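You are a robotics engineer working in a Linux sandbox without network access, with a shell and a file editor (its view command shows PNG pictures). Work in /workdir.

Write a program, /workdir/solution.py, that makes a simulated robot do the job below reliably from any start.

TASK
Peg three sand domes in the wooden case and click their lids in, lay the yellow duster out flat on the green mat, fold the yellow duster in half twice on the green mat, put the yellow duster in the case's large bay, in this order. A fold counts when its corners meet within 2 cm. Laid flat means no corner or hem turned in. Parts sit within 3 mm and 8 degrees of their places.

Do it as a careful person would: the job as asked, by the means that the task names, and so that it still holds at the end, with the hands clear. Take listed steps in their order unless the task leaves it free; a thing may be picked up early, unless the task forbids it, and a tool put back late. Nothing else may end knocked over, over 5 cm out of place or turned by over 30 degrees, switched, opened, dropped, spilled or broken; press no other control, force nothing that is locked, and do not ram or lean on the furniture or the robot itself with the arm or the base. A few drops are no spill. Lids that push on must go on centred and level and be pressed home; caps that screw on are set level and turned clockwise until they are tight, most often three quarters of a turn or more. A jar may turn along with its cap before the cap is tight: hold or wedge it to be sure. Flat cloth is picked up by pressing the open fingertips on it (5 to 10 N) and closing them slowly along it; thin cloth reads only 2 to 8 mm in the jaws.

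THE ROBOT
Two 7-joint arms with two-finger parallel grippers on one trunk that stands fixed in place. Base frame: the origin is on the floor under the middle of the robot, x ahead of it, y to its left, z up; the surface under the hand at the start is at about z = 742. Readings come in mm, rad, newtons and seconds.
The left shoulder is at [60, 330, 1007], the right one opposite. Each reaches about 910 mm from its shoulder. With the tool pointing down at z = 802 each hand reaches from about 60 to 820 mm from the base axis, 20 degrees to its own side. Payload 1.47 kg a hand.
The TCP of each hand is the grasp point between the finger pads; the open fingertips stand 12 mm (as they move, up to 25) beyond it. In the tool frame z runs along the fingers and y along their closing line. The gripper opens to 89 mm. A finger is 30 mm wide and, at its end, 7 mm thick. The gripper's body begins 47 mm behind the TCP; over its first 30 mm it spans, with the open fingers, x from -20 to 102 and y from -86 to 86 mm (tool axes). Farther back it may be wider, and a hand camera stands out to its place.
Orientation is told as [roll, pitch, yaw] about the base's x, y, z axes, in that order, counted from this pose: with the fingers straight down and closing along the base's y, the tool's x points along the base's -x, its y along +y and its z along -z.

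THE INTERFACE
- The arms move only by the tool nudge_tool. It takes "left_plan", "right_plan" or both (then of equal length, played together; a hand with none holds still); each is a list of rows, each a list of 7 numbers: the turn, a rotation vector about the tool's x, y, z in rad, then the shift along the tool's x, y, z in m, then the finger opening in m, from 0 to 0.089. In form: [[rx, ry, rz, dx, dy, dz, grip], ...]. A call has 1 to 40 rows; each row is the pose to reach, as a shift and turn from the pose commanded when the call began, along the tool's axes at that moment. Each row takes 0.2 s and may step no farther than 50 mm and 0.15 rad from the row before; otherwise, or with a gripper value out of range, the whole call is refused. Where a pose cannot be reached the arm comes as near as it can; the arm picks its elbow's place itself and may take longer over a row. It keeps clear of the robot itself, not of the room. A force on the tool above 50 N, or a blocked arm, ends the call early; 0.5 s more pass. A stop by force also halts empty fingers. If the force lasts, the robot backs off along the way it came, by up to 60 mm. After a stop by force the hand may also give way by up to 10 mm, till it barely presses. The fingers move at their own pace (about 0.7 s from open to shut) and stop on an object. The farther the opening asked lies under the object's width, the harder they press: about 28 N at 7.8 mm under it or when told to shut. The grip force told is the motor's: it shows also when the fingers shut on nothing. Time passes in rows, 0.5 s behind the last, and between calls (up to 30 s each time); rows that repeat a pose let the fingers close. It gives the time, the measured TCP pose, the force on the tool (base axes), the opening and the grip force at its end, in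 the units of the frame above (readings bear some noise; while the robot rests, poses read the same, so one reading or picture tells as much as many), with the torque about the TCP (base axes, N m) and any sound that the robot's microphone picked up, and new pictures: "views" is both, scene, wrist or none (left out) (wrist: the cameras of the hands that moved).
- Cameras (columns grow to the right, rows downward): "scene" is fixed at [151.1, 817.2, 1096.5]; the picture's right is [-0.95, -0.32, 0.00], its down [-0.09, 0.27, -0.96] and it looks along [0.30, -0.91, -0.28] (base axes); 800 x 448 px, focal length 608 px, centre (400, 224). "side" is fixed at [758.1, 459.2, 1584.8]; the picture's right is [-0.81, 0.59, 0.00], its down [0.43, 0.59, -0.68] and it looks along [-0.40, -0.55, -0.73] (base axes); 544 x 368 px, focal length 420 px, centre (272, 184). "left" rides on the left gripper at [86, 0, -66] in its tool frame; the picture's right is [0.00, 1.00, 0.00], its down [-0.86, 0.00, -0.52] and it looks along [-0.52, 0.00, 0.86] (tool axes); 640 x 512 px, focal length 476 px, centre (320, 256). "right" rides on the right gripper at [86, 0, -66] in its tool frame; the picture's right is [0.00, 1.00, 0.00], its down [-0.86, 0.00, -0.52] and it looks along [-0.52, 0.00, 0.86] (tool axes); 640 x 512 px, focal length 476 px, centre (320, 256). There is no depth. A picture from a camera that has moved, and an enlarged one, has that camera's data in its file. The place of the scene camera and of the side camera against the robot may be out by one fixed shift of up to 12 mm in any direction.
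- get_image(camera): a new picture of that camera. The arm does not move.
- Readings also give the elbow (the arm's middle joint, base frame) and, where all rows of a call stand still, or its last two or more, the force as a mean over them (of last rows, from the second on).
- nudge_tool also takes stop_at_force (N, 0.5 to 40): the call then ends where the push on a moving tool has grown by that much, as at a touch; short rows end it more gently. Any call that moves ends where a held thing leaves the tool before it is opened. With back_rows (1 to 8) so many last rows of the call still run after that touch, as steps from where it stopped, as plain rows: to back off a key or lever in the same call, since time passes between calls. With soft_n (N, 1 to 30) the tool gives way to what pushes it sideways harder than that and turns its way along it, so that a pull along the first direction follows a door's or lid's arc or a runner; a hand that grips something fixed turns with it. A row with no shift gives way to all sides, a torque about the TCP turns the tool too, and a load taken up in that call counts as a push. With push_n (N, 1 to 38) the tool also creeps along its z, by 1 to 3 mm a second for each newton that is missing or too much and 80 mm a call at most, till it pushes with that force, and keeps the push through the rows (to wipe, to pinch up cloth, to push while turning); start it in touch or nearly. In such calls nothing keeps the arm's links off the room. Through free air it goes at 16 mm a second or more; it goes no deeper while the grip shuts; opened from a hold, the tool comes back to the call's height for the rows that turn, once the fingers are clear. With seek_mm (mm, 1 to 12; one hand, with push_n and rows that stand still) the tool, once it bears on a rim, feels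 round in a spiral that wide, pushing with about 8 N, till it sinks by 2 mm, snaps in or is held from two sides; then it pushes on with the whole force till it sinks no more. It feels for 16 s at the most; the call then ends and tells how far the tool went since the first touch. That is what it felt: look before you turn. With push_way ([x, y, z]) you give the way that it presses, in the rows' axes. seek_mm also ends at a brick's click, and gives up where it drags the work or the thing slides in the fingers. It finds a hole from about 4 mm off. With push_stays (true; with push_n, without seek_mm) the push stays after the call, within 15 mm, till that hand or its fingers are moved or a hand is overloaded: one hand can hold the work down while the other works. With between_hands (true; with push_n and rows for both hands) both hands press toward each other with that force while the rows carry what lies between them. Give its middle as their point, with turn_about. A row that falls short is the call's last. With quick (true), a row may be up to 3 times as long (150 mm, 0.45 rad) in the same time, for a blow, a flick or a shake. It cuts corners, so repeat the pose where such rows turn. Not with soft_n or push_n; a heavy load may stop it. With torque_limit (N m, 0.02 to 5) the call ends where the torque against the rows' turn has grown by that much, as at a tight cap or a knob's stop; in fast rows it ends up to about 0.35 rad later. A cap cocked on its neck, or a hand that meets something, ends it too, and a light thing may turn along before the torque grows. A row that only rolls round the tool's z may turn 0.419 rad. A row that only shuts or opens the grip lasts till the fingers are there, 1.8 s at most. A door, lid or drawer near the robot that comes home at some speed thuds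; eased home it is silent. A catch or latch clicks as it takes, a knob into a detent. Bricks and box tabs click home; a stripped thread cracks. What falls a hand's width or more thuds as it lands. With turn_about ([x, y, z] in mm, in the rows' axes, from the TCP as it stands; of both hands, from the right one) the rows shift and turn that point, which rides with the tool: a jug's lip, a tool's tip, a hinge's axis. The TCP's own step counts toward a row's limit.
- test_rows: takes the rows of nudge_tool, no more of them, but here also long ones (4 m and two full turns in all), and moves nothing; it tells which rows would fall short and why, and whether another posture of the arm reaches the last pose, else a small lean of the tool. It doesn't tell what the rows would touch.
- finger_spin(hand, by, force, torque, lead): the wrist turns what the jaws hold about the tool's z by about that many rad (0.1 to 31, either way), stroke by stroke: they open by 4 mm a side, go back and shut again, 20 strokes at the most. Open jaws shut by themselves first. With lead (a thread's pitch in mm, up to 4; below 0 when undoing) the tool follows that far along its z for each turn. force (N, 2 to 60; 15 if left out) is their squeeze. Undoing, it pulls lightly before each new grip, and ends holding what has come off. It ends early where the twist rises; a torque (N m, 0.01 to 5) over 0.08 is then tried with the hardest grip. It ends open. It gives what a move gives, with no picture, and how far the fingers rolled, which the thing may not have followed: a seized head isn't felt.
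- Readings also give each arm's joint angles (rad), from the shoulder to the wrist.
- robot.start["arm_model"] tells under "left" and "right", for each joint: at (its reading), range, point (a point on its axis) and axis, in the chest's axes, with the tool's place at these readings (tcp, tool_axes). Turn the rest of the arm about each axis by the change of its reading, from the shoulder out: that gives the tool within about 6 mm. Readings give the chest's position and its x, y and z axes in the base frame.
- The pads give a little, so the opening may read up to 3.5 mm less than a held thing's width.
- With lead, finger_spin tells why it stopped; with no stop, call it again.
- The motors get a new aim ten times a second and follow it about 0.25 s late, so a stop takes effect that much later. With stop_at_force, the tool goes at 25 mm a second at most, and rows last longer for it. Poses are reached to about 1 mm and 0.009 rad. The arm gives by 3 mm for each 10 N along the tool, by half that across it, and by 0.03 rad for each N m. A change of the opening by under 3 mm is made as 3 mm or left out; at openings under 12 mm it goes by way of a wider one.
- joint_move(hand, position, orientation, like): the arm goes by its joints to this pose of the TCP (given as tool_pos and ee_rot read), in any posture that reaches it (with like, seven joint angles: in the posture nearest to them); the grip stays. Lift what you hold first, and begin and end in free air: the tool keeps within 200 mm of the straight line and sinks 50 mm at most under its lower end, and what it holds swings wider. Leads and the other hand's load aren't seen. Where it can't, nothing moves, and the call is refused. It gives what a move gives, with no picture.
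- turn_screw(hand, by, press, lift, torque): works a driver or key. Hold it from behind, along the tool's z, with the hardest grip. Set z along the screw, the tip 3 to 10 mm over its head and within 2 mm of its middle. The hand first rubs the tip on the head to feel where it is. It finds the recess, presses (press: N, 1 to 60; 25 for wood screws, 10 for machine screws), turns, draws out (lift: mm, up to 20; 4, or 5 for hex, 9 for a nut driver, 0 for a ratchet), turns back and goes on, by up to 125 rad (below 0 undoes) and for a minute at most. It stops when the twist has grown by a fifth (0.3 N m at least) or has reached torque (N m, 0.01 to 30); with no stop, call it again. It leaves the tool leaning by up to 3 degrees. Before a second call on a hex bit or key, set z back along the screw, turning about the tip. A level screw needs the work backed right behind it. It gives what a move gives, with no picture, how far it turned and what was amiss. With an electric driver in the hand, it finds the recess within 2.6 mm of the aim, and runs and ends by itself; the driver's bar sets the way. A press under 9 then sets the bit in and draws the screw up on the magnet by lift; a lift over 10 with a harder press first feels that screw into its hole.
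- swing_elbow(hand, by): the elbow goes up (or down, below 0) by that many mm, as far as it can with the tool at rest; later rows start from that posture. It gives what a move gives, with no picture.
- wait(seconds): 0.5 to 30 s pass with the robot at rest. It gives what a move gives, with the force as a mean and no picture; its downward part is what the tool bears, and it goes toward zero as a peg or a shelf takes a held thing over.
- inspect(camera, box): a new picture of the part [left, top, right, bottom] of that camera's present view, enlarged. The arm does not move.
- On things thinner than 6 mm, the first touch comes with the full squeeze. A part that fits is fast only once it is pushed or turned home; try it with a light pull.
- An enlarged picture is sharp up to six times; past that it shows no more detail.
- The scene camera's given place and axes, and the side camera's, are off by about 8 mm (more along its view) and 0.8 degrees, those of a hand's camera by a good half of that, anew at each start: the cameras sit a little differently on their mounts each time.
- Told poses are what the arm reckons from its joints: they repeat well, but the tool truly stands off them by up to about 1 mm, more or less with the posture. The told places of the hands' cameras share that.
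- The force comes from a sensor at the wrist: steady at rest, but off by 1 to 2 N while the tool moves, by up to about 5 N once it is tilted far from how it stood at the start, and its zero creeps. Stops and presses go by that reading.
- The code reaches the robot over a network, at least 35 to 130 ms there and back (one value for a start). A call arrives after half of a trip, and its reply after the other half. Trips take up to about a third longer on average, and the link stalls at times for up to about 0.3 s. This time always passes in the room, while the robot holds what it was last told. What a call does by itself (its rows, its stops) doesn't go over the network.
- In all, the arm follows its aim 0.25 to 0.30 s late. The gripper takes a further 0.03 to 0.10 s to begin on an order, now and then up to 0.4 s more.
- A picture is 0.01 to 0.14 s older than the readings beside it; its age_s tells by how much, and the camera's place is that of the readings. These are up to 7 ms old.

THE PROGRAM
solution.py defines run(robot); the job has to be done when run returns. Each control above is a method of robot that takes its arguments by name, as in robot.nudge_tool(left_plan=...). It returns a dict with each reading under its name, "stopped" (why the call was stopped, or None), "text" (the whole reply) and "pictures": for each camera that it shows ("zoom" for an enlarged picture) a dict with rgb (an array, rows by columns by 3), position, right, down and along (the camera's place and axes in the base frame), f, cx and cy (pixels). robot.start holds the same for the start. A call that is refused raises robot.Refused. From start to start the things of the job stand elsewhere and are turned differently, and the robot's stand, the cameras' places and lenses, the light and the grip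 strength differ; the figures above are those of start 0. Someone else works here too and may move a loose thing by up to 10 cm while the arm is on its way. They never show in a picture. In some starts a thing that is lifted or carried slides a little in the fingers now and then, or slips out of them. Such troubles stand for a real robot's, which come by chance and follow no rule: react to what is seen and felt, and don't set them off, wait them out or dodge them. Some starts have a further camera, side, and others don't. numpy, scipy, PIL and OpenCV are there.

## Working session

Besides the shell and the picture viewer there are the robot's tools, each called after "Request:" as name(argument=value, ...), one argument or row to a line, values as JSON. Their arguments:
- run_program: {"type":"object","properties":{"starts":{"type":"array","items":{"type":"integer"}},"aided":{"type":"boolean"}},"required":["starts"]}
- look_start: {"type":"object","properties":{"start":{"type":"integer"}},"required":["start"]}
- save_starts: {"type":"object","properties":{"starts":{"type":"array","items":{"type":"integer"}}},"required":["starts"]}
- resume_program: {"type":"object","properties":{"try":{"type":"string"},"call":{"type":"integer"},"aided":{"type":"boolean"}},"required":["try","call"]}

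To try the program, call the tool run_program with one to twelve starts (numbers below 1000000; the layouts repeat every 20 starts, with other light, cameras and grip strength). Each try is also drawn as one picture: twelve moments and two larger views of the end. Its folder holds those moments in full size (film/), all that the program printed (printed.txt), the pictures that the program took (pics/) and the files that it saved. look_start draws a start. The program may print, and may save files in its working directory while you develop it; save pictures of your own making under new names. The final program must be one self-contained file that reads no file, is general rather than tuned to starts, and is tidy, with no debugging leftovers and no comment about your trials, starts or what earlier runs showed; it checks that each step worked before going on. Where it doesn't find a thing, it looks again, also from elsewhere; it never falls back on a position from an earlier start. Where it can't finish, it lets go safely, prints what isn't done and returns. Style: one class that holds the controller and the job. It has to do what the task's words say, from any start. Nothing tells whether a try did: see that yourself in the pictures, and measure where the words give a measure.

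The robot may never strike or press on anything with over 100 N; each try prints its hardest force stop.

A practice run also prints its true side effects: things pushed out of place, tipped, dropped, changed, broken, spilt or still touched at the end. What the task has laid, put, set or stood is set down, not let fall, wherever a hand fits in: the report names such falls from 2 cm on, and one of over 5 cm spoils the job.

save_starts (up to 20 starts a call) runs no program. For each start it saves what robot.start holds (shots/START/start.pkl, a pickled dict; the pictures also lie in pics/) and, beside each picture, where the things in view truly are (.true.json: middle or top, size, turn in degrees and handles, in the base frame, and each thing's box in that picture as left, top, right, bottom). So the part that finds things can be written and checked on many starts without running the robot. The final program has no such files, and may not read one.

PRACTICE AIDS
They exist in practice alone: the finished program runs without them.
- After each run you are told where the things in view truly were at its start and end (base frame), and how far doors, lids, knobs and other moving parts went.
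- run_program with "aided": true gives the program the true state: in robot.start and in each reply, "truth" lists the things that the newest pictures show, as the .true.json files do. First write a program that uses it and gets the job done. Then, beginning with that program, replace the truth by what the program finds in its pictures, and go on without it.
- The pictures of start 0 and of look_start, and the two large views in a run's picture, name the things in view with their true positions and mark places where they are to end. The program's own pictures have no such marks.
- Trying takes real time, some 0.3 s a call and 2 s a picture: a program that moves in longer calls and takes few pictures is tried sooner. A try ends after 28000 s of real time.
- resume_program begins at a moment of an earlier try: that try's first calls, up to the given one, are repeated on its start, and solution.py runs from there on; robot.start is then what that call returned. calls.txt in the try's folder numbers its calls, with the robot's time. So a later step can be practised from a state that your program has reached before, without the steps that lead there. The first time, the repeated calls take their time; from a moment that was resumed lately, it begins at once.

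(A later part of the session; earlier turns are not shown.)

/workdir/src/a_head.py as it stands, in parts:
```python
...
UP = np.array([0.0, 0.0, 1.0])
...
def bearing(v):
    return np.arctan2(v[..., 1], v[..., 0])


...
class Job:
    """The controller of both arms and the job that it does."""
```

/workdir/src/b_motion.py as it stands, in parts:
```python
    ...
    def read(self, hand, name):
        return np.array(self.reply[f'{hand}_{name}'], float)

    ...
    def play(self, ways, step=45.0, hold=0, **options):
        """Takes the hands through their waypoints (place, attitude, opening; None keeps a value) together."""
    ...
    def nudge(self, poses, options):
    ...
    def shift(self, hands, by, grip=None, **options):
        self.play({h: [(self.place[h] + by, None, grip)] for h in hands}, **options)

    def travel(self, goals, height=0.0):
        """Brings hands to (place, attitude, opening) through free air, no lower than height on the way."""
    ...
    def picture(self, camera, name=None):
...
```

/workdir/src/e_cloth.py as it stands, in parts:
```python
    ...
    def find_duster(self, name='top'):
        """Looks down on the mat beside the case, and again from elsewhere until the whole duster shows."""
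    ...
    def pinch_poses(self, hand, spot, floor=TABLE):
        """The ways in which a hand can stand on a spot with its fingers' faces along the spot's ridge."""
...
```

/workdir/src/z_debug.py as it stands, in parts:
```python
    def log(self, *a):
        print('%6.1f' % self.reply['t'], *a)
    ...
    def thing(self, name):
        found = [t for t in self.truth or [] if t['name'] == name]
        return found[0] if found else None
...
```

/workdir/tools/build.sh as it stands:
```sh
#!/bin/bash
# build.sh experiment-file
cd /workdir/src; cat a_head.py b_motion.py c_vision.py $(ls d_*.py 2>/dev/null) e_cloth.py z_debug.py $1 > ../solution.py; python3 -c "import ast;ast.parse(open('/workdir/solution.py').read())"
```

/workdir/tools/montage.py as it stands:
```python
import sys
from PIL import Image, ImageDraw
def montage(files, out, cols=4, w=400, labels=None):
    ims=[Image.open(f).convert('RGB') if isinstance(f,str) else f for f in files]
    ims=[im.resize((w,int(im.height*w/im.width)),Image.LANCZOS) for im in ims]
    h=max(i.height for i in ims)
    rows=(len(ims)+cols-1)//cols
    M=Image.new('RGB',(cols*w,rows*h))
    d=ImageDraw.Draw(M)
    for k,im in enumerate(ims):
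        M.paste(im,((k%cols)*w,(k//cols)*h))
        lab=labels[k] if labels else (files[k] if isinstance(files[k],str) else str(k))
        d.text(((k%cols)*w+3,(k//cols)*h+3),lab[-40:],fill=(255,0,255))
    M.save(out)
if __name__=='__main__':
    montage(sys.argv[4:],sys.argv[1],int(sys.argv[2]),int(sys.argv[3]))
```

```bash
cd /workdir && cat src/e_cloth.py
```

```text
    # ------------------------------------------------------------------ the duster: looking and pinching

    def rest_pose(self, hand):
        side = 1 if hand == 'left' else -1
        place = np.array([480.0, self.case[1] + 290 if side > 0 else max(self.wall + 230, self.case[1] - 400), 1040.0])
        return place, np.array([self.easy_yaw(hand, place), 0, 0]), 89

    def find_duster(self, name='top'):
        """Looks down on the mat beside the case, and again from elsewhere until the whole duster shows."""
        over = np.array([self.near_x + 160, self.case[1] - 345])
        for attempt in range(5):
            pose = self.view_pose('right', at(over, TABLE), 560, -1.5 * np.pi)
            self.travel({'left': self.rest_pose('left'), 'right': (*pose, 89)}, 860)
            joints = self.read('right', 'joint angles')
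            if abs(joints[0] - joints[2] - 0.2) > 0.5:
                self.posture('right', *pose)
            shape = self.duster_shape(self.picture('right', name))
            self.cloth_truth()  #dbg
            if shape is not None and shape.cut is None:
                return shape
            self.log('look again', None if shape is None else shape.cut)  #dbg
            aim = shape.cut if shape is not None else self.case[:2] + [100 * attempt - 100, -100]
            over = over + unit(aim - over) * 90
        raise Trouble('the duster is not to be seen whole')

    def pinch_poses(self, hand, spot, floor=TABLE):
        """The ways in which a hand can stand on a spot with its fingers' faces along the spot's ridge."""
        found = []
        easy = self.easy_yaw(hand, spot.xy)
        for half_turn, off in itertools.product((0, 1, -1), (0, 0.25, -0.25, 0.5, -0.5, 0.8, -0.8)):
            if abs(off) <= spot.play:
                yaw = easy + wrap(spot.ridge - easy, np.pi) + half_turn * np.pi + off
                pose = self.best_pose(hand, at(spot.xy, floor), yaw, spot.lean * heading(spot.ridge + off),
                                      np.outer(np.arange(-12, 16) * -0.05, heading(yaw)))
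                pose.cost = 2 * pose.cost + abs(off) + 0.15 * abs(yaw - easy)
                if pose.lack < 6:
                    found.append(pose)
        return sorted(found, key=lambda pose: pose.cost)[:5]

    @staticmethod
    def spot(xy, ridge, opening=26, towards=None, play=0.0, lean=0.0):
        """A place to pinch. With towards, the finger on that side stays put while the other closes."""
        return SimpleNamespace(xy=xy, ridge=ridge, opening=opening, towards=towards, play=play, lean=lean)

    def pinch(self, spots, poses, clear=45, force=6):
        """Presses the open fingertips on the cloth, shuts them slowly and lifts; gives the thickness held."""
        hands = list(spots)
        self.travel({h: (poses[h].place + UP * clear, poses[h].attitude, spots[h].opening) for h in hands}, 850)
        self.play({h: [(poses[h].place + UP * 6, None, None)] for h in hands}, step=25)
        self.shift(hands, 0, push_n=force, hold=3)
        self.say('press', hands)  #dbg
        ways = {}
        for h, spot in spots.items():
            y = axes_of(self.attitude[h])[:, 1]
            spot.side = 0 if spot.towards is None else np.sign(y[:2] @ spot.towards)
            ways[h] = [(self.place[h] + spot.side * y * (spot.opening - w) / 2, None, w)
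                       for w in (*np.linspace(spot.opening, 13, 4)[1:], 0)]
        if self.mode['close'] == 'push':  #dbg
            self.play({h: w[:-1] for h, w in ways.items()}, push_n=force)  #dbg
            ways = {h: w[-1:] for h, w in ways.items()}  #dbg
        self.nudge({h: [(p, self.attitude[h], float(w)) for p, _, w in way + way[-1:]] for h, way in ways.items()}, {})
        self.say('shut', hands)  #dbg
        for _ in range(3):
            if all(self.read(h, 'finger_force') > 12 for h in hands):
                break
            self.shift(hands, UP * 1.0, hold=1)
            self.say('reshut', hands)  #dbg
        self.shift(hands, UP * 25, step=13)
        self.say('lifted', hands)  #dbg
        return {h: float(self.read(h, 'width')) for h in hands}

    def release(self, spots, smooth=False):
        """Opens the fingers where they stand; with smooth they press and spread the pinched ridge out again."""
        hands = list(spots)
        if smooth:
            self.shift(hands, 0, push_n=3, hold=3)
            self.say('pressrel', hands)  #dbg
        ways = {}
        for h, spot in spots.items():
            y = -spot.side * axes_of(self.attitude[h])[:, 1] * smooth
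            ways[h] = [(self.place[h] + y * w / 2, None, w) for w in (14, spot.opening + 2)]
        self.play(ways, hold=1)
        self.shift(hands, UP * 45, step=15)

    def let_go(self):
        """Lowers whatever the hands hold to the mat, opens them and lifts them clear."""
        for h in HANDS:
            if self.grip[h] < 5:
                if self.read(h, 'width') > 0.4:
                    tip = self.fingertip(h)
                    pose = self.best_pose(h, at(tip, self.ground(tip[:2], 25) + 12), self.attitude[h][0])
                    self.play({h: [(pose.place, pose.attitude, None)]}, step=35)
                self.shift([h], 0, grip=30, hold=1)
                self.shift([h], UP * 45, step=25)

    # ------------------------------------------------------------------ the duster: laying

    def clear_of_case(self, xy, margin=28):
        return self.ground(np.asarray(xy), margin) == TABLE

    def lay_by_one(self, spot):
        """Hangs the duster from one spot and drags it out on the mat, so that a corner trails on the left."""
        start, end = np.array([self.near_x + 50, self.left_y - 20]), np.array([self.near_x + 290, self.left_y - 385])
        best = None
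        for pose in self.pinch_poses('right', spot) if self.clear_of_case(spot.xy) else []:
            yaw = pose.attitude[0]
            turn = np.clip(self.easy_yaw('right', end) - yaw, -1, 1)
            way = [self.best_pose('right', tip, yaw + turn * s) for s, tip in
                   ((0.2, at(spot.xy, TABLE + 230)), (1, at(start, TABLE + 455)),
                    (1, at((start + end) / 2, TABLE + 230)), (1, at(end, TABLE + 8)))]
            cost = pose.cost + sum(p.cost for p in way) / 4
            if max(p.lack for p in way) < 15 and (best is None or cost < best[0]):
                best = cost, pose, way
        if best is None:
            return False
        _, pose, way = best
        if self.pinch({'right': spot}, {'right': pose}, clear=90)['right'] < 0.4:
            raise Trouble('the pinch missed')
        self.play({'right': [(p.place, p.attitude, None) for p in way[:2]]}, hold=2)
        self.say('hang', ['right'])  #dbg
        self.play({'right': [(p.place, p.attitude, None) for p in way[2:]]}, step=38)
        self.say('laid', ['right'])  #dbg
        self.release({'right': spot})
        return True

    def pair_way(self, yaws, stations, span, lean):
        """Both hands' poses at stations (middle, direction from right to left, height, turn from the pinch)."""
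        way = {}
        for h, sign in zip(HANDS, (1, -1)):
            if h in yaws:
                way[h] = [self.best_pose(h, at(middle + sign * heading(angle) * span / 2, z), yaws[h] + turn,
                                         -sign * lean * heading(angle)) for middle, angle, z, turn in stations]
        return way

    def plan_pair(self, spots, lay):
        """Chooses how two hands pinch their spots so that both can follow the whole lay; None if they cannot."""
        line = spots['left'].xy - spots['right'].xy
        choices = {}
        for h in HANDS:
            choices[h] = []
            for pose in self.pinch_poses(h, spots[h]) if self.clear_of_case(spots[h].xy, 20) else []:
                way = self.pair_way({h: pose.attitude[0]}, self.stations(spots, lay, norm(line))[0], norm(line), lay.lean)[h]
                span = max(norm(line), lay.longest - 15)
                way += self.pair_way({h: pose.attitude[0]}, self.stations(spots, lay, span)[1], span, lay.lean)[h]
                if max(p.lack for p in way) < 15:
                    choices[h].append((pose.cost + np.mean([p.cost for p in way]), [pose] + way))
        best = None
        for (left_cost, left), (right_cost, right) in itertools.product(*choices.values()):
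            gap = min(self.arms_gap(a, b) for a, b in zip(left, right))
            cost = left_cost + right_cost + max(20 - gap, 0) / 20
            if self.mode.get('gaps'): print('    gaps', round(cost, 2), np.round(left[0].attitude, 2), np.round(right[0].attitude, 2), [round(self.arms_gap(a, b)) for a, b in zip(left, right)])  #dbg
            if gap > -10 and (best is None or cost < best.cost):
                best = SimpleNamespace(cost=cost, gap=gap, spots=spots, lay=lay, poses={'left': left[0], 'right': right[0]})
        return best

    @staticmethod
    def stations(spots, lay, span):
        """The stations from the pinch up to where the cloth hangs, and from there down to where it lies."""
        middle, angle = (spots['left'].xy + spots['right'].xy) / 2, bearing(spots['left'].xy - spots['right'].xy)
        turn = wrap(lay.angle - angle)
        end = lay.middle - heading(lay.angle) * (span / 2 if lay.from_left else 0)
        hang = end - lay.drag * (lay.length + 30)
        top = lay.floor + lay.length + 22
        up = [(middle + (hang - middle) * s ** 2, angle + turn * s, TABLE + 25 + (top - TABLE - 25) * min(1, 1.35 * s), turn * s)
              for s in (0.25, 0.5, 0.75, 1)]
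        down = [(hang + (end - hang) * s, angle + turn, lay.floor + height, turn) for s, height in
                ((0, lay.length + 22), (0.33, lay.length * 0.7), (0.66, lay.length * 0.36), (0.93, 20), (1, 3))]
        return up, down

    @staticmethod
    def lay(middle, angle, drag, length, longest=0.0, from_left=False, floor=TABLE, lean=0.0):
        """Where a two-handed lay ends, the way it is dragged, and the length that hangs below the hands."""
        return SimpleNamespace(middle=np.asarray(middle, float), angle=angle, drag=np.asarray(drag, float), length=length,
                               longest=longest, from_left=from_left, floor=floor, lean=lean)

    def lay_by_two(self, plan, layers=1, smooth=False, slack=0.0):
        """Pinches, hangs the duster taut between the hands and drags it down onto its place."""
        spots, lay = plan.spots, plan.lay
        self.log('plan cost %.2f gap %.0f' % (plan.cost, plan.gap))  #dbg
        held = self.pinch(spots, plan.poses, force=self.mode['force'] if layers > 1 else 6)
        if min(held.values()) < 0.4:
            raise Trouble('a pinch missed')
        yaws = {h: plan.poses[h].attitude[0] for h in HANDS}
        span = norm(self.fingertip('left') - self.fingertip('right')) - slack

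        def follow(stations, **options):
            way = self.pair_way(yaws, stations, span, lay.lean)
            self.play({h: [(p.place, p.attitude, None) for p in way[h]] for h in HANDS}, **options)

        up = self.stations(spots, lay, max(span, lay.longest - 40))[0]
        follow(up, step=40, hold=1)
        self.say('up', HANDS)  #dbg
        if min(self.read(h, 'width') for h in HANDS) < 0.4:
            raise Trouble('the duster slipped')
        if lay.longest > span:
            slack, span = span, lay.longest
            follow(up[-1:], stop_at_force=2.5)
            self.say('taut from %.0f to %.0f' % (slack, norm(self.fingertip('left') - self.fingertip('right'))), HANDS)  #dbg
            span = max(slack, norm(self.fingertip('left') - self.fingertip('right')) - 8)
        down = self.stations(spots, lay, span)[1]
        follow(down[:1], hold=2)
        if self.mode['film']: self.picture('scene', 'hang'); self.cloth_truth()  #dbg
        follow(down[1:], step=32)
        self.say('laid', HANDS)  #dbg
        self.release(spots, smooth)

    def both_ways(self, a, b):
        """The two points as (left hand's, right hand's), the likelier order first."""
        middle = (a.point + b.point) / 2
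        across = perp(sum(unit(middle - self.shoulder[h][:2]) for h in HANDS))
        return [(a, b), (b, a)][::1 if (a.point - b.point) @ across > 0 else -1]

    def plan_hem(self, shape):
        """A lay by two neighbouring corners, if a whole hem lies on the outline."""
        found = []
        for a, b in itertools.permutations(shape.tips, 2):
            between = np.roll(shape.line, -a.index, 0)[:(b.index - a.index) % len(shape.line)]
            chord = norm(b.point - a.point)
            if 0.8 * self.side < chord < 1.08 * self.side and 2 * len(between) < 1.25 * self.side:
                bow = abs(cross(between - a.point, unit(b.point - a.point))).max()
                score = (2 * max(a.real, b.real) + min(a.real, b.real) - bow / 35 - (a.blunt + b.blunt) / 60
                         - max(0.96 * self.side - chord, 0) / 50)
                found.append((score, a, b))
        for score, a, b in sorted(found, key=lambda f: -f[0]):
            self.log('hem', np.round(a.point), np.round(b.point), round(score, 2))  #dbg
            inward = perp(unit(b.point - a.point))
            for left, right in self.both_ways(a, b) if score > 0.3 else []:
                across = unit(left.point - right.point)
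                spots = {'left': self.corner_spot(left, -across, inward), 'right': self.corner_spot(right, across, inward)}
                away = np.sign(inward @ perp(across))
                x = self.near_x + (self.side - 10 if away > 0 else 10)
                longest = norm(spots['left'].xy - spots['right'].xy) + 20
                plan = self.plan_pair(spots, self.lay([x, self.left_y - self.side / 2], np.pi / 2, [away, 0], self.side, longest))
                if plan:
                    return plan
        return None

    def corner_spot(self, tip, along, inward):
        if tip.real < 0.5:
            return self.spot(tip.point + unit(tip.inward + inward + along) * 26, bearing(inward), play=0.5)
        corner = tip.corner
        if self.mode['hem'] == 'B':  #dbg
            return self.spot(corner + along * 16 + inward * 4, bearing(along), 26, inward, play=0.25)  #dbg
        if self.mode['hem'] == 'C':  #dbg
            return self.spot(corner + along * 16 + inward * 16, bearing(along), 22, inward, play=0.25)  #dbg
        return self.spot(corner + along * 20 + inward * 2, bearing(inward), 24, along, play=0.25)

    def plan_ends(self, shape):
        """A lay by the trailing corner of a dragged duster and by its other end."""
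        drag = unit([240, -365])
        first = min(shape.tips, key=lambda t: t.point @ drag - 60 * t.real)
        last = max(shape.tips, key=lambda t: norm(t.point - first.point))
        skew = abs(cross(first.inward, unit(last.point - first.point)))
        self.log('ends', np.round(first.point), np.round(last.point), 'real %.2f skew %.0f' % (first.real, np.degrees(skew)))  #dbg
        for left, right in self.both_ways(first, last):
            across = unit(left.point - right.point)
            spots = {h: self.spot(t.point + unit(t.inward + s * across) * 22, bearing(across), play=0.8)
                     for h, t, s in (('left', left, -1), ('right', right, 1))}
            plan = self.plan_pair(spots, self.lay([self.near_x + 10, self.left_y - 10], np.pi / 2, [-1, 0], 0.92 * self.side,
                                                  1.35 * self.side, from_left=True))
            if plan:
                plan.even = first.real > 0.6 and skew < 0.1 and max(e.length for e in first.edges) > 80
                return plan
        return None

    def single_spots(self, shape):
        """Spots to hang the duster from, best first: on a hem near a real corner, then at the outline's tips."""
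        for tip in sorted(shape.tips, key=lambda t: -t.real):
            for edge in sorted(tip.edges, key=lambda e: -e.length):
                if tip.real > 0.6 and edge.length > 80:
                    inward = unit(tip.inward - edge.along * (tip.inward @ edge.along))
                    xy = edge.points[int(min(edge.length - 24, 110) / 2) - 3] + 10 * inward
                    yield self.spot(xy, bearing(inward), play=0.8), True
        for tip in sorted(shape.tips, key=lambda t: -norm(t.point - shape.centre) * self.random.uniform(0.6, 1)):
            yield self.spot(tip.point + tip.inward * 20, bearing(tip.inward), 30, play=0.8), False
        for point in sorted(shape.line[::15], key=lambda p: norm(p - [450, self.left_y - 150])):
            inward = unit(shape.centre - point)
            yield self.spot(point + inward * 20, bearing(inward), 30, play=0.8), False

    def lies_flat(self, shape):
        square = self.square_of(shape)
        if square is None:
            return None
        self.log('square sides', np.round(square.sides), 'wavy %.1f skew %.1f' % (square.wavy, square.skew), 'blunt', np.round(square.blunt, 1))  #dbg
        good = (square.sides.min() > 270 and np.ptp(square.sides) < 14 and square.wavy < 9 and square.blunt.max() < 11
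                and square.skew < 16)
        return square if good else None

    def flatten(self):
        last, area = None, 0.0
        for _ in range(self.mode['rounds']):
            try:
                shape = self.find_duster()
                self.log('ROUND after', last, 'area', round(shape.area), [(*np.round(t.point).astype(int).tolist(), round(float(t.real), 2)) for t in shape.tips if t.real > 0.2])  #dbg
                square = self.lies_flat(shape)
                if square is not None:
                    return square
                stuck = last == 'hem' and shape.area < min(1.12 * area, 0.72 * self.side ** 2)
                area, before, last = shape.area, last, None
                plan = None if stuck else self.plan_hem(shape)
                if plan:
                    self.lay_by_two(plan, smooth=self.mode['smooth'], slack=4)
                    last = 'hem'
                    continue
                plan = self.plan_ends(shape) if before in ('tip', 'side') else None
                if plan and not (plan.even and before == 'tip'):
                    self.lay_by_two(plan, slack=25)
                    last = 'ends'
                    continue
                for spot, on_hem in self.single_spots(shape):
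                    if not (stuck and on_hem) and self.lay_by_one(spot):
                        last = 'side' if on_hem else 'tip'
                        break
            except Trouble as trouble:
                self.log('TROUBLE', trouble)  #dbg
                self.let_go()
        return None

    # ------------------------------------------------------------------ the duster: folding and stowing

    def middle_spots(self, square, k, lean=0.0, inset=18):
        """Spots at the ends of the line that halves sides k and k + 2."""
        c = np.roll(square.corners, -k, 0)
        ends = [SimpleNamespace(point=p) for p in ((c[0] + c[1]) / 2, (c[2] + c[3]) / 2)]
        left, right = self.both_ways(*ends)[0]
        across = unit(left.point - right.point)
        return {'left': self.spot(left.point - across * inset, bearing(across), self.mode['open'], lean=-lean),
                'right': self.spot(right.point + across * inset, bearing(across), self.mode['open'], lean=lean)}

    def first_fold(self, square):
        """Lays the halved duster aslant, so that its short middle line lies across both arms' reach."""
        plans = []
        for x, angle in itertools.product((0, 40), (2.3, 2.5)):
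            along, drag = heading(angle), -perp(heading(angle))
            reach = self.side * (abs(along) / 2 + abs(drag) / 4)
            centre = np.array([max(self.mat_x + 20 + reach[0], self.near_x + 110) + x, self.left_y + 10 - reach[1]])
            strip = SimpleNamespace(corners=np.array([centre + self.side * (a * along / 2 + b * drag / 4)
                                                      for a, b in ((1, 1), (1, -1), (-1, -1), (-1, 1))]))
            after = self.plan_second_fold(strip)
            for k in (0, 1):
                plan = self.plan_pair(self.middle_spots(square, k), self.lay(centre + drag * self.side / 4, angle, drag, self.side / 2))
                if plan and after:
                    plans.append((plan.cost + after.cost, plan))
        if not plans:
            raise Trouble('the first fold is out of reach')
        self.lay_by_two(min(plans, key=lambda p: p[0])[1], slack=1)

    def plan_second_fold(self, strip):
        c = strip.corners
        spots = self.middle_spots(strip, int(norm(c[2] - c[1]) > norm(c[1] - c[0])), 0.08)
        middle = np.array([self.near_x + 40, self.left_y - 100])
        return self.plan_pair(spots, self.lay(middle, np.pi / 2 - 0.25, -heading(-0.25), self.side / 2, lean=0.15))

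    def second_fold(self, strip):
        plan = self.plan_second_fold(strip)
        if plan is None:
            raise Trouble('the second fold is out of reach')
        self.lay_by_two(plan, layers=2, slack=1)
        return plan.lay.drag

    def stow(self, pad, spine):
        k = int(np.argmax((pad.corners + np.roll(pad.corners, -1, 0)) @ spine))
        ends = [SimpleNamespace(point=p) for p in np.roll(pad.corners, -k, 0)[:2]]
        inward = perp(unit(ends[1].point - ends[0].point))
        left, right = self.both_ways(*ends)[0]
        across = unit(left.point - right.point)
        depth, opening, towards = self.mode['stow']
        spots = {h: self.spot(end.point - s * across * 18 + inward * depth, bearing(across), opening, None if not towards else towards * inward, lean=-0.08 * s)
                 for h, end, s in (('left', left, 1), ('right', right, -1))}
        ahead = heading(self.case[2])
        plan = self.plan_pair(spots, self.lay(self.from_case(BAY_OFFSET + self.side / 4 - 10, 0), self.case[2] + np.pi / 2, ahead,
                                              self.side / 2, floor=CASE_FLOOR + 4, lean=0.12))
        if plan is None:
            raise Trouble('the bay is out of reach')
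        self.lay_by_two(plan, layers=4, slack=1)
```

```bash
cd /workdir && ls runs runs/005* runs/006* | head -80; cat tools/pinches.py | head -60
```

```text
runs:
002_start17
002_start2
003_start0
004_start0
004_start11
004_start16
004_start6
005_start0
005_start10
005_start14
005_start6
006_start0
006_start1
006_start11
006_start14
006_start16
006_start17
006_start3
006_start6
007_start0
007_start1
007_start10
007_start11
007_start14
007_start16
007_start17
007_start19
007_start3
007_start5
007_start6
007_start7

runs/005_start0:
calls.txt
film
film.png
p01_overdome_left.json
p01_overdome_left.png
p02_atdome_left.json
p02_atdome_left.png
p03_lifted_left.json
p03_lifted_left.png
p04_overpeg_left.json
p04_overpeg_left.png
p05_pegged_left.json
p05_pegged_left.png
p06_released_left.json
p06_released_left.png
p07_overlid_left.json
p07_overlid_left.png
p08_atlid_left.json
p08_atlid_left.png
p09_lidlifted_left.json
p09_lidlifted_left.png
p10_overcollar_left.json
p10_overcollar_left.png
p11_lidin_left.json
p11_lidin_left.png
p12_lidfree_left.json
p12_lidfree_left.png
p13_lidpressed_left.json
p13_lidpressed_left.png
pics
printed.txt
solution.py
z_heldlid.json
z_heldlid.png

runs/005_start10:
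calls.txt
film
film.png
p01_overdome_left.json
p01_overdome_left.png
p02_atdome_left.json
p02_atdome_left.png
p03_lifted_left.json
p03_lifted_left.png
p04_overpeg_left.json
import sys,glob,re,ast; sys.path[:0]=['/workdir','/workdir/tools']
from solution import *; from util import load; from montage import montage
def events(d):
    pics=sorted(f for f in glob.glob(d+'/p*_right.png')); k=-1; out=[]; cur={}
    for l in open(d+'/log.txt'):
        w=l.split()
        if len(w)<2: continue
        if w[1] in('ROUND','look') or w[1]=='PIC': k+=1
        if w[1] in('press','shut','lifted'):
            for m in re.finditer(r'([lr]) (\[[^\]]*\]) o(\[[^\]]*\]) F(\[[^\]]*\]) w([0-9.]+) ff([0-9.]+)',l):
                if w[1]=='press': cur[m[1]]=dict(d=d,t=w[0],h=m[1],p=np.array(eval(m[2])),o=np.array(eval(m[3])),g=float(m[5]),pic=pics[min(k,len(pics)-1)],w=0); out.append(cur[m[1]])
                else: cur[m[1]]['w']=float(m[5]); cur[m[1]]['ff']=float(m[6])
    return out
if __name__=='__main__':
    ims=[];labs=[];E=[e for d in sys.argv[2:] for e in events(d)]
    print(len(E),sum(e['w']>0.5 for e in E))
    for e in [e for e in E if (e['w']>0.5)==(sys.argv[1]=='ok')][:63]:
        pic=load(e['pic']); R=axes_of(e['o']); tip=e['p']+R@FINGERTIP; tip[2]=744
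        u=project(pic,tip); S=3; M=np.array([[S,0,105-S*u[0]],[0,S,105-S*u[1]]]); im=cv2.warpAffine(pic['rgb'],M,(210,210))
        for s in(1,-1):
            q=np.array([tip+R[:,0]*a+R[:,1]*s*(e['g']/2+b) for a,b in((15,0),(15,7),(-15,7),(-15,0))]); q[:,2]=744
            cv2.polylines(im,[((project(pic,q)-u)*S+105).astype(np.int32)],True,(255,0,0),1)
        ims.append(Image.fromarray(im)); labs.append('%s %s %s z%.0f w%.1f'%(e['d'].split('start')[1],e['t'],e['h'],e['p'][2],e['w']))
    montage(ims,'/workdir/tmp/%s.png'%('a' if sys.argv[1]=='ok' else 'b'),9,210,labs)
```

```bash
cd /workdir && for d in runs/006_start* runs/007_start*; do echo $d $(grep -h "TRUE corners" $d/printed.txt $d/log.txt 2>/dev/null | sed 's/.*open \([0-9.]*\).*/\1/' | tr '\n' ' '); done; ls runs/006_start0; head -20 runs/006_start0/calls.txt
```

```text
runs/006_start0
runs/006_start1
runs/006_start11
runs/006_start14
runs/006_start16
runs/006_start17
runs/006_start3
runs/006_start6
runs/007_start0 0.21 0.21 0.38 0.15 0.4 0.41 0.39 0.29 0.46 0.46
runs/007_start1 0.23 0.24 0.24 0.14 0.59 0.59 0.32 0.32
runs/007_start10 0.26 0.29 0.29 0.42 0.43 0.38 0.39 0.4
runs/007_start11 0.21 0.22 0.22 0.21 0.41 0.41 0.41 0.42
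runs/007_start14 0.2 0.36 0.26 0.27 0.13 0.48 0.48 0.31 0.13 0.54
runs/007_start16 0.3 0.33 0.33 0.32 0.3 0.3 0.47 0.47
runs/007_start17 0.26 0.31 0.32 0.45 0.46 0.17 0.56 0.56 0.57
runs/007_start19 0.19 0.3 0.31 0.29 0.33 0.34 0.34 0.33
runs/007_start3 0.22 0.31 0.17 0.32 0.34 0.29 0.29 0.27
runs/007_start5 0.24 0.38 0.39 0.17 0.61 0.59 0.59 0.59 0.6
runs/007_start6 0.26 0.27 0.27 0.34 0.18 0.48 0.49 0.49 0.5
runs/007_start7 0.23 0.36 0.26 0.47 0.47 0.47 0.48 0.48
calls.txt
film
film.png
p01_top_right.json
p01_top_right.png
p02_hang_scene.json
p02_hang_scene.png
p03_top_right.json
p03_top_right.png
p04_hang2_scene.json
p04_hang2_scene.png
p05_top_right.json
p05_top_right.png
p06_top_right.json
p06_top_right.png
p07_hang_scene.json
p07_hang_scene.png
p08_top_right.json
p08_top_right.png
pics
printed.txt
solution.py
1 3.2 s joint_move
2 6.9 s joint_move
3 8.1 s nudge_tool
4 8.1 s get_image
5 10.1 s nudge_tool
6 11.5 s nudge_tool
7 12.8 s nudge_tool
8 14.2 s nudge_tool
9 15.6 s nudge_tool
10 20.0 s nudge_tool
11 20.1 s get_image
12 24.4 s nudge_tool
13 27.3 s nudge_tool
14 28.4 s nudge_tool
15 30.2 s nudge_tool
16 30.3 s get_image
17 33.0 s nudge_tool
18 34.9 s nudge_tool
19 36.3 s nudge_tool
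20 43.5 s nudge_tool
```

```bash
cd /workdir && python3 - <<'E'
import sys,glob; sys.path[:0]=['tools']
from montage import montage
from PIL import Image
fs=[]
for d in sorted(glob.glob('runs/006_start*'))+['runs/007_start5','runs/007_start17','runs/007_start14','runs/007_start1']:
    fs.append(sorted(glob.glob(d+'/p*top_right.png'))[-1])
montage([Image.open(f) for f in fs],'tmp/a.png',4,400,[f[5:] for f in fs])
E
```

```text
(no output)
```

View /workdir/tmp/a.png

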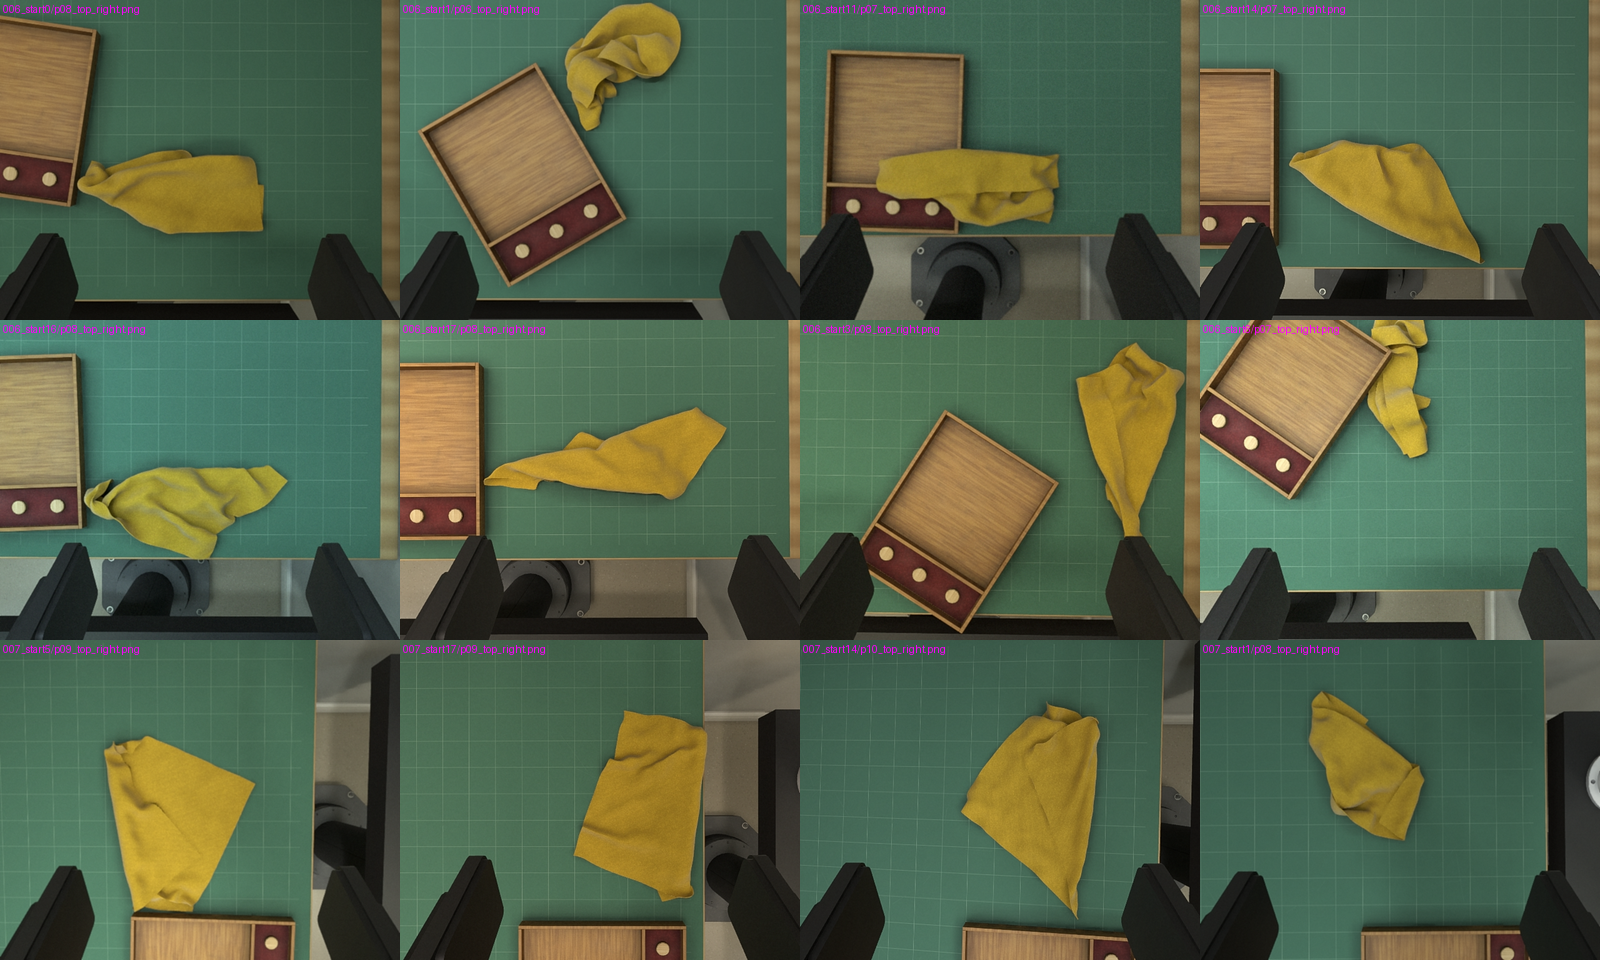

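```bash
cd /workdir && tail -4 runs/007_start5/calls.txt; grep -n get_image runs/007_start5/calls.txt | tail -3; tail -5 runs/007_start5/log.txt | cut -c1-250; cat > src/x_pinch.py <<'E'

    def try_pinch(self, h, xy, ridge, opening, force, gstep, push=True, pic=False, lift=20, tag=''):
        spot = self.spot(np.array(xy), ridge, opening)
        pose = self.pinch_poses(h, spot)[0]
        self.travel({h: (pose.place + UP * 35, pose.attitude, opening)}, 800)
        self.play({h: [(pose.place + UP * 2, None, None)]}, step=25)
        self.shift([h], 0, push_n=force, hold=3)
        z0, f0, t0 = self.read(h, 'tool_pos')[2], self.read(h, 'wrist_force')[2], self.reply['t']
        ws = list(np.arange(opening - gstep, 11, -gstep)) + [0, 0]
        self.nudge({h: [(self.place[h], self.attitude[h], float(w)) for w in ws]}, dict(push_n=force) if push else {})
        z1, f1, w1, ff1, t1 = self.read(h, 'tool_pos')[2], self.read(h, 'wrist_force')[2], self.read(h, 'width'), self.read(h, 'finger_force'), self.reply['t']
        try:
            self.shift([h], UP * lift, step=10)
        except Trouble as t:
            pass
        w2, ff2 = self.read(h, 'width'), self.read(h, 'finger_force')
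        self.log('%s g%d F%d step%d push%d: z %.1f F %.1f -> z %.1f F %.1f w %.1f ff %.0f (%.1fs) -> w %.1f ff %.0f' % (tag, opening, force, gstep, push, z0, f0, z1, f1, w1, ff1, t1 - t0, w2, ff2))
        if pic: self.picture(h, 'lift%d' % opening); self.picture('scene', 'lift%d' % opening)
        self.shift([h], -UP * (lift - 1), step=10)
        self.shift([h], 0, push_n=4, hold=2)
        self.nudge({h: [(self.place[h], self.attitude[h], float(w)) for w in list(np.arange(14, opening + 9, 8.0))]}, dict(push_n=4))
        self.shift([h], UP * 35, step=20)

    def cloth_test(self):
        c = [440, 150]
        c = self.thing('wooden case')['centre']
        self.case = np.array([c[0], c[1], 0.0]); self.wall = c[1] - 690
        self.near_x = max(c[0] - 191 + 25, 310 + 0.6 * max(0, self.wall + 595)); self.left_y = c[1] - 145; self.mat_x = c[0] - 191
        self.mode = {}
        shape = self.find_duster()
        tip = max(shape.tips, key=lambda t: t.real)
        xy = tip.corner + tip.inward * 70
        ridge = bearing(tip.edges[0].along)
        for g, f, step, push in ((26, 6, 4, 1), (26, 10, 4, 1), (26, 16, 4, 1), (36, 6, 4, 1), (36, 10, 4, 1), (36, 8, 12, 1), (50, 8, 4, 1), (50, 8, 12, 1), (50, 8, 12, 0), (70, 8, 8, 1), (20, 10, 4, 1), (26, 8, 4, 1)):
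            self.try_pinch('right', xy, ridge, g, f, step, push, pic=f == 10 or g == 70)
        self.find_duster()


def run(robot):
    Job(robot).cloth_test()
E
tools/build.sh x_pinch.py
```

```text
97 166.5 s joint_move
98 166.6 s get_image
99 170.7 s nudge_tool
100 171.9 s nudge_tool
71:71 126.6 s get_image
83:83 144.0 s get_image
98:98 166.6 s get_image
 166.5 hem [522.  22.] [ 402. -228.] 1.13
 166.5 plan cost 0.31 gap 86
 171.9 STOPPED stopped in row 2 (left hand): the force on the tool passed its limit at 50 N (the readings are from after the stop); the commanded pose is now the measured one ["left joints allow a turn about the tool's z of: [3.84, -3.491]", "right j
 171.9 TROUBLE stopped in row 2 (left hand): the force on the tool passed its limit at 50 N (the readings are from after the stop); the commanded pose is now the measured one
 171.9 NOT FLAT
```

Request:
resume_program(
  try="007_start5",
  call=98,
  aided=true,
)

```text
start 5: the program ran to its end; ended at 359 s after 122 calls; force stops 0; side effects: none; picture: runs/008_start5/film.png
truly, at the start (base frame, mm): collared sand dome middle [361.0, 405.0, 768.0], turned 87.0 degrees; collared sand dome middle [435.0, 383.0, 768.0], turned -93.0 degrees; collared sand dome middle [551.0, 392.0, 765.0], turned -152.0 degrees; cast lid middle [428.0, 290.0, 748.0], turned -68.0 degrees; cast lid middle [481.0, 289.0, 748.0], turned -16.0 degrees; cast lid middle [552.0, 339.0, 748.0], turned 91.0 degrees; yellow duster middle [568.0, -235.0, 763.0], its own corners [[549.0, -263.0, 743.0], [436.0, -246.0, 748.0], [679.0, -235.0, 760.0], [686.0, -261.0, 744.0]], 24% lying open; green mat top [691.0, 110.0, 742.0], turned -90.0 degrees; case's large bay top [527.0, 150.0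, 748.0], turned -90.0 degrees; wooden case middle [490.0, 150.0, 754.0], turned -90.0 degrees; dome board middle [432.0, 392.0, 746.0], turned -107.0 degrees
truly, at the end (base frame, mm): collared sand dome middle [361.0, 405.0, 768.0], turned 87.0 degrees; collared sand dome middle [435.0, 383.0, 768.0], turned -93.0 degrees; collared sand dome middle [551.0, 392.0, 765.0], turned -152.0 degrees; cast lid middle [428.0, 290.0, 748.0], turned -68.0 degrees; cast lid middle [481.0, 289.0, 748.0], turned -16.0 degrees; cast lid middle [552.0, 339.0, 748.0], turned 91.0 degrees; yellow duster middle [559.0, -160.0, 749.0], its own corners [[392.0, -221.0, 743.0], [620.0, -291.0, 779.0], [487.0, -116.0, 745.0], [516.0, 24.0, 748.0]], 57% lying open; green mat top [691.0, 110.0, 742.0], turned -90.0 degrees; case's large bay top [527.0, 139.0, 748.0], turned -91.0 degrees; dome board middle [432.0, 392.0, 746.0], turned -107.0 degrees; wooden case middle [490.0, 140.0, 754.0], turned -91.0 degrees
 169.7   TRUE corners [[408, -225, 744], [648, -292, 779], [510, -88, 745], [526, 20, 743]] open 0.6 top 781.0 dist [251, 248, 109, 271, 170, 336]
 177.9  g26 F6 step4 push1: z 768.4 F 4.8 -> z 767.8 F 6.0 w 0.0 ff 23 (2.4s) -> w 0.0 ff 24
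 190.4  g26 F10 step4 push1: z 768.3 F 10.7 -> z 767.5 F 11.0 w 0.0 ff 22 (2.4s) -> w 0.0 ff 22
 202.9 STOPPED stopped in row 2 (right hand): the held thing left the tool; the commanded pose is now the measured one []
 202.9  g26 F16 step4 push1: z 768.5 F 17.0 -> z 767.6 F 15.9 w 0.0 ff 19 (2.2s) -> w 0.0 ff 19
 203.9 short right 8.4 0.005 []
 221.2  g36 F6 step4 push1: z 768.0 F 7.0 -> z 768.1 F 6.1 w 2.7 ff 5 (8.2s) -> w 2.4 ff 4
 239.1  g36 F10 step4 push1: z 767.8 F 10.7 -> z 768.0 F 10.1 w 3.3 ff 5 (8.3s) -> w 2.4 ff 3
 252.7  g36 F8 step12 push1: z 768.0 F 9.1 -> z 768.2 F 8.9 w 2.4 ff 28 (2.6s) -> w 2.4 ff 28
 266.8  g50 F8 step4 push1: z 766.2 F 9.0 -> z 768.0 F 5.9 w 2.4 ff 28 (4.4s) -> w 2.4 ff 28
 281.1  g50 F8 step12 push1: z 766.2 F 9.1 -> z 768.0 F 8.7 w 2.4 ff 28 (3.2s) -> w 2.4 ff 28
 294.1 short right 6.0 0.007 []
 294.1  g50 F8 step12 push0: z 766.3 F 9.5 -> z 768.2 F 11.9 w 2.4 ff 29 (2.9s) -> w 2.4 ff 28
 314.4  g70 F8 step8 push1: z 761.9 F 8.9 -> z 768.2 F 7.9 w 2.7 ff 3 (9.0s) -> w 2.7 ff 3
 333.1  g20 F10 step4 push1: z 769.4 F 11.9 -> z 769.0 F 10.3 w 3.9 ff 5 (6.7s) -> w 2.4 ff 28
 350.2  g26 F8 step4 push1: z 769.1 F 7.2 -> z 769.2 F 8.1 w 5.1 ff 4 (6.6s) -> w 2.1 ff 28
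 358.7   TRUE corners [[392, -221, 743], [620, -291, 779], [487, -116, 745], [516, 24, 748]] open 0.57 top 781.0 dist [241, 222, 143, 274, 141, 333]
```

```bash
cd /workdir && python3 - <<'E'
import sys,glob; sys.path[:0]=['tools']
from montage import montage
from PIL import Image
fs=sorted(glob.glob('runs/008_start5/p*right.png'))
montage([Image.open(f) for f in fs],'tmp/a.png',3,600,[f[5:] for f in fs])
E
```

```text
(no output)
```

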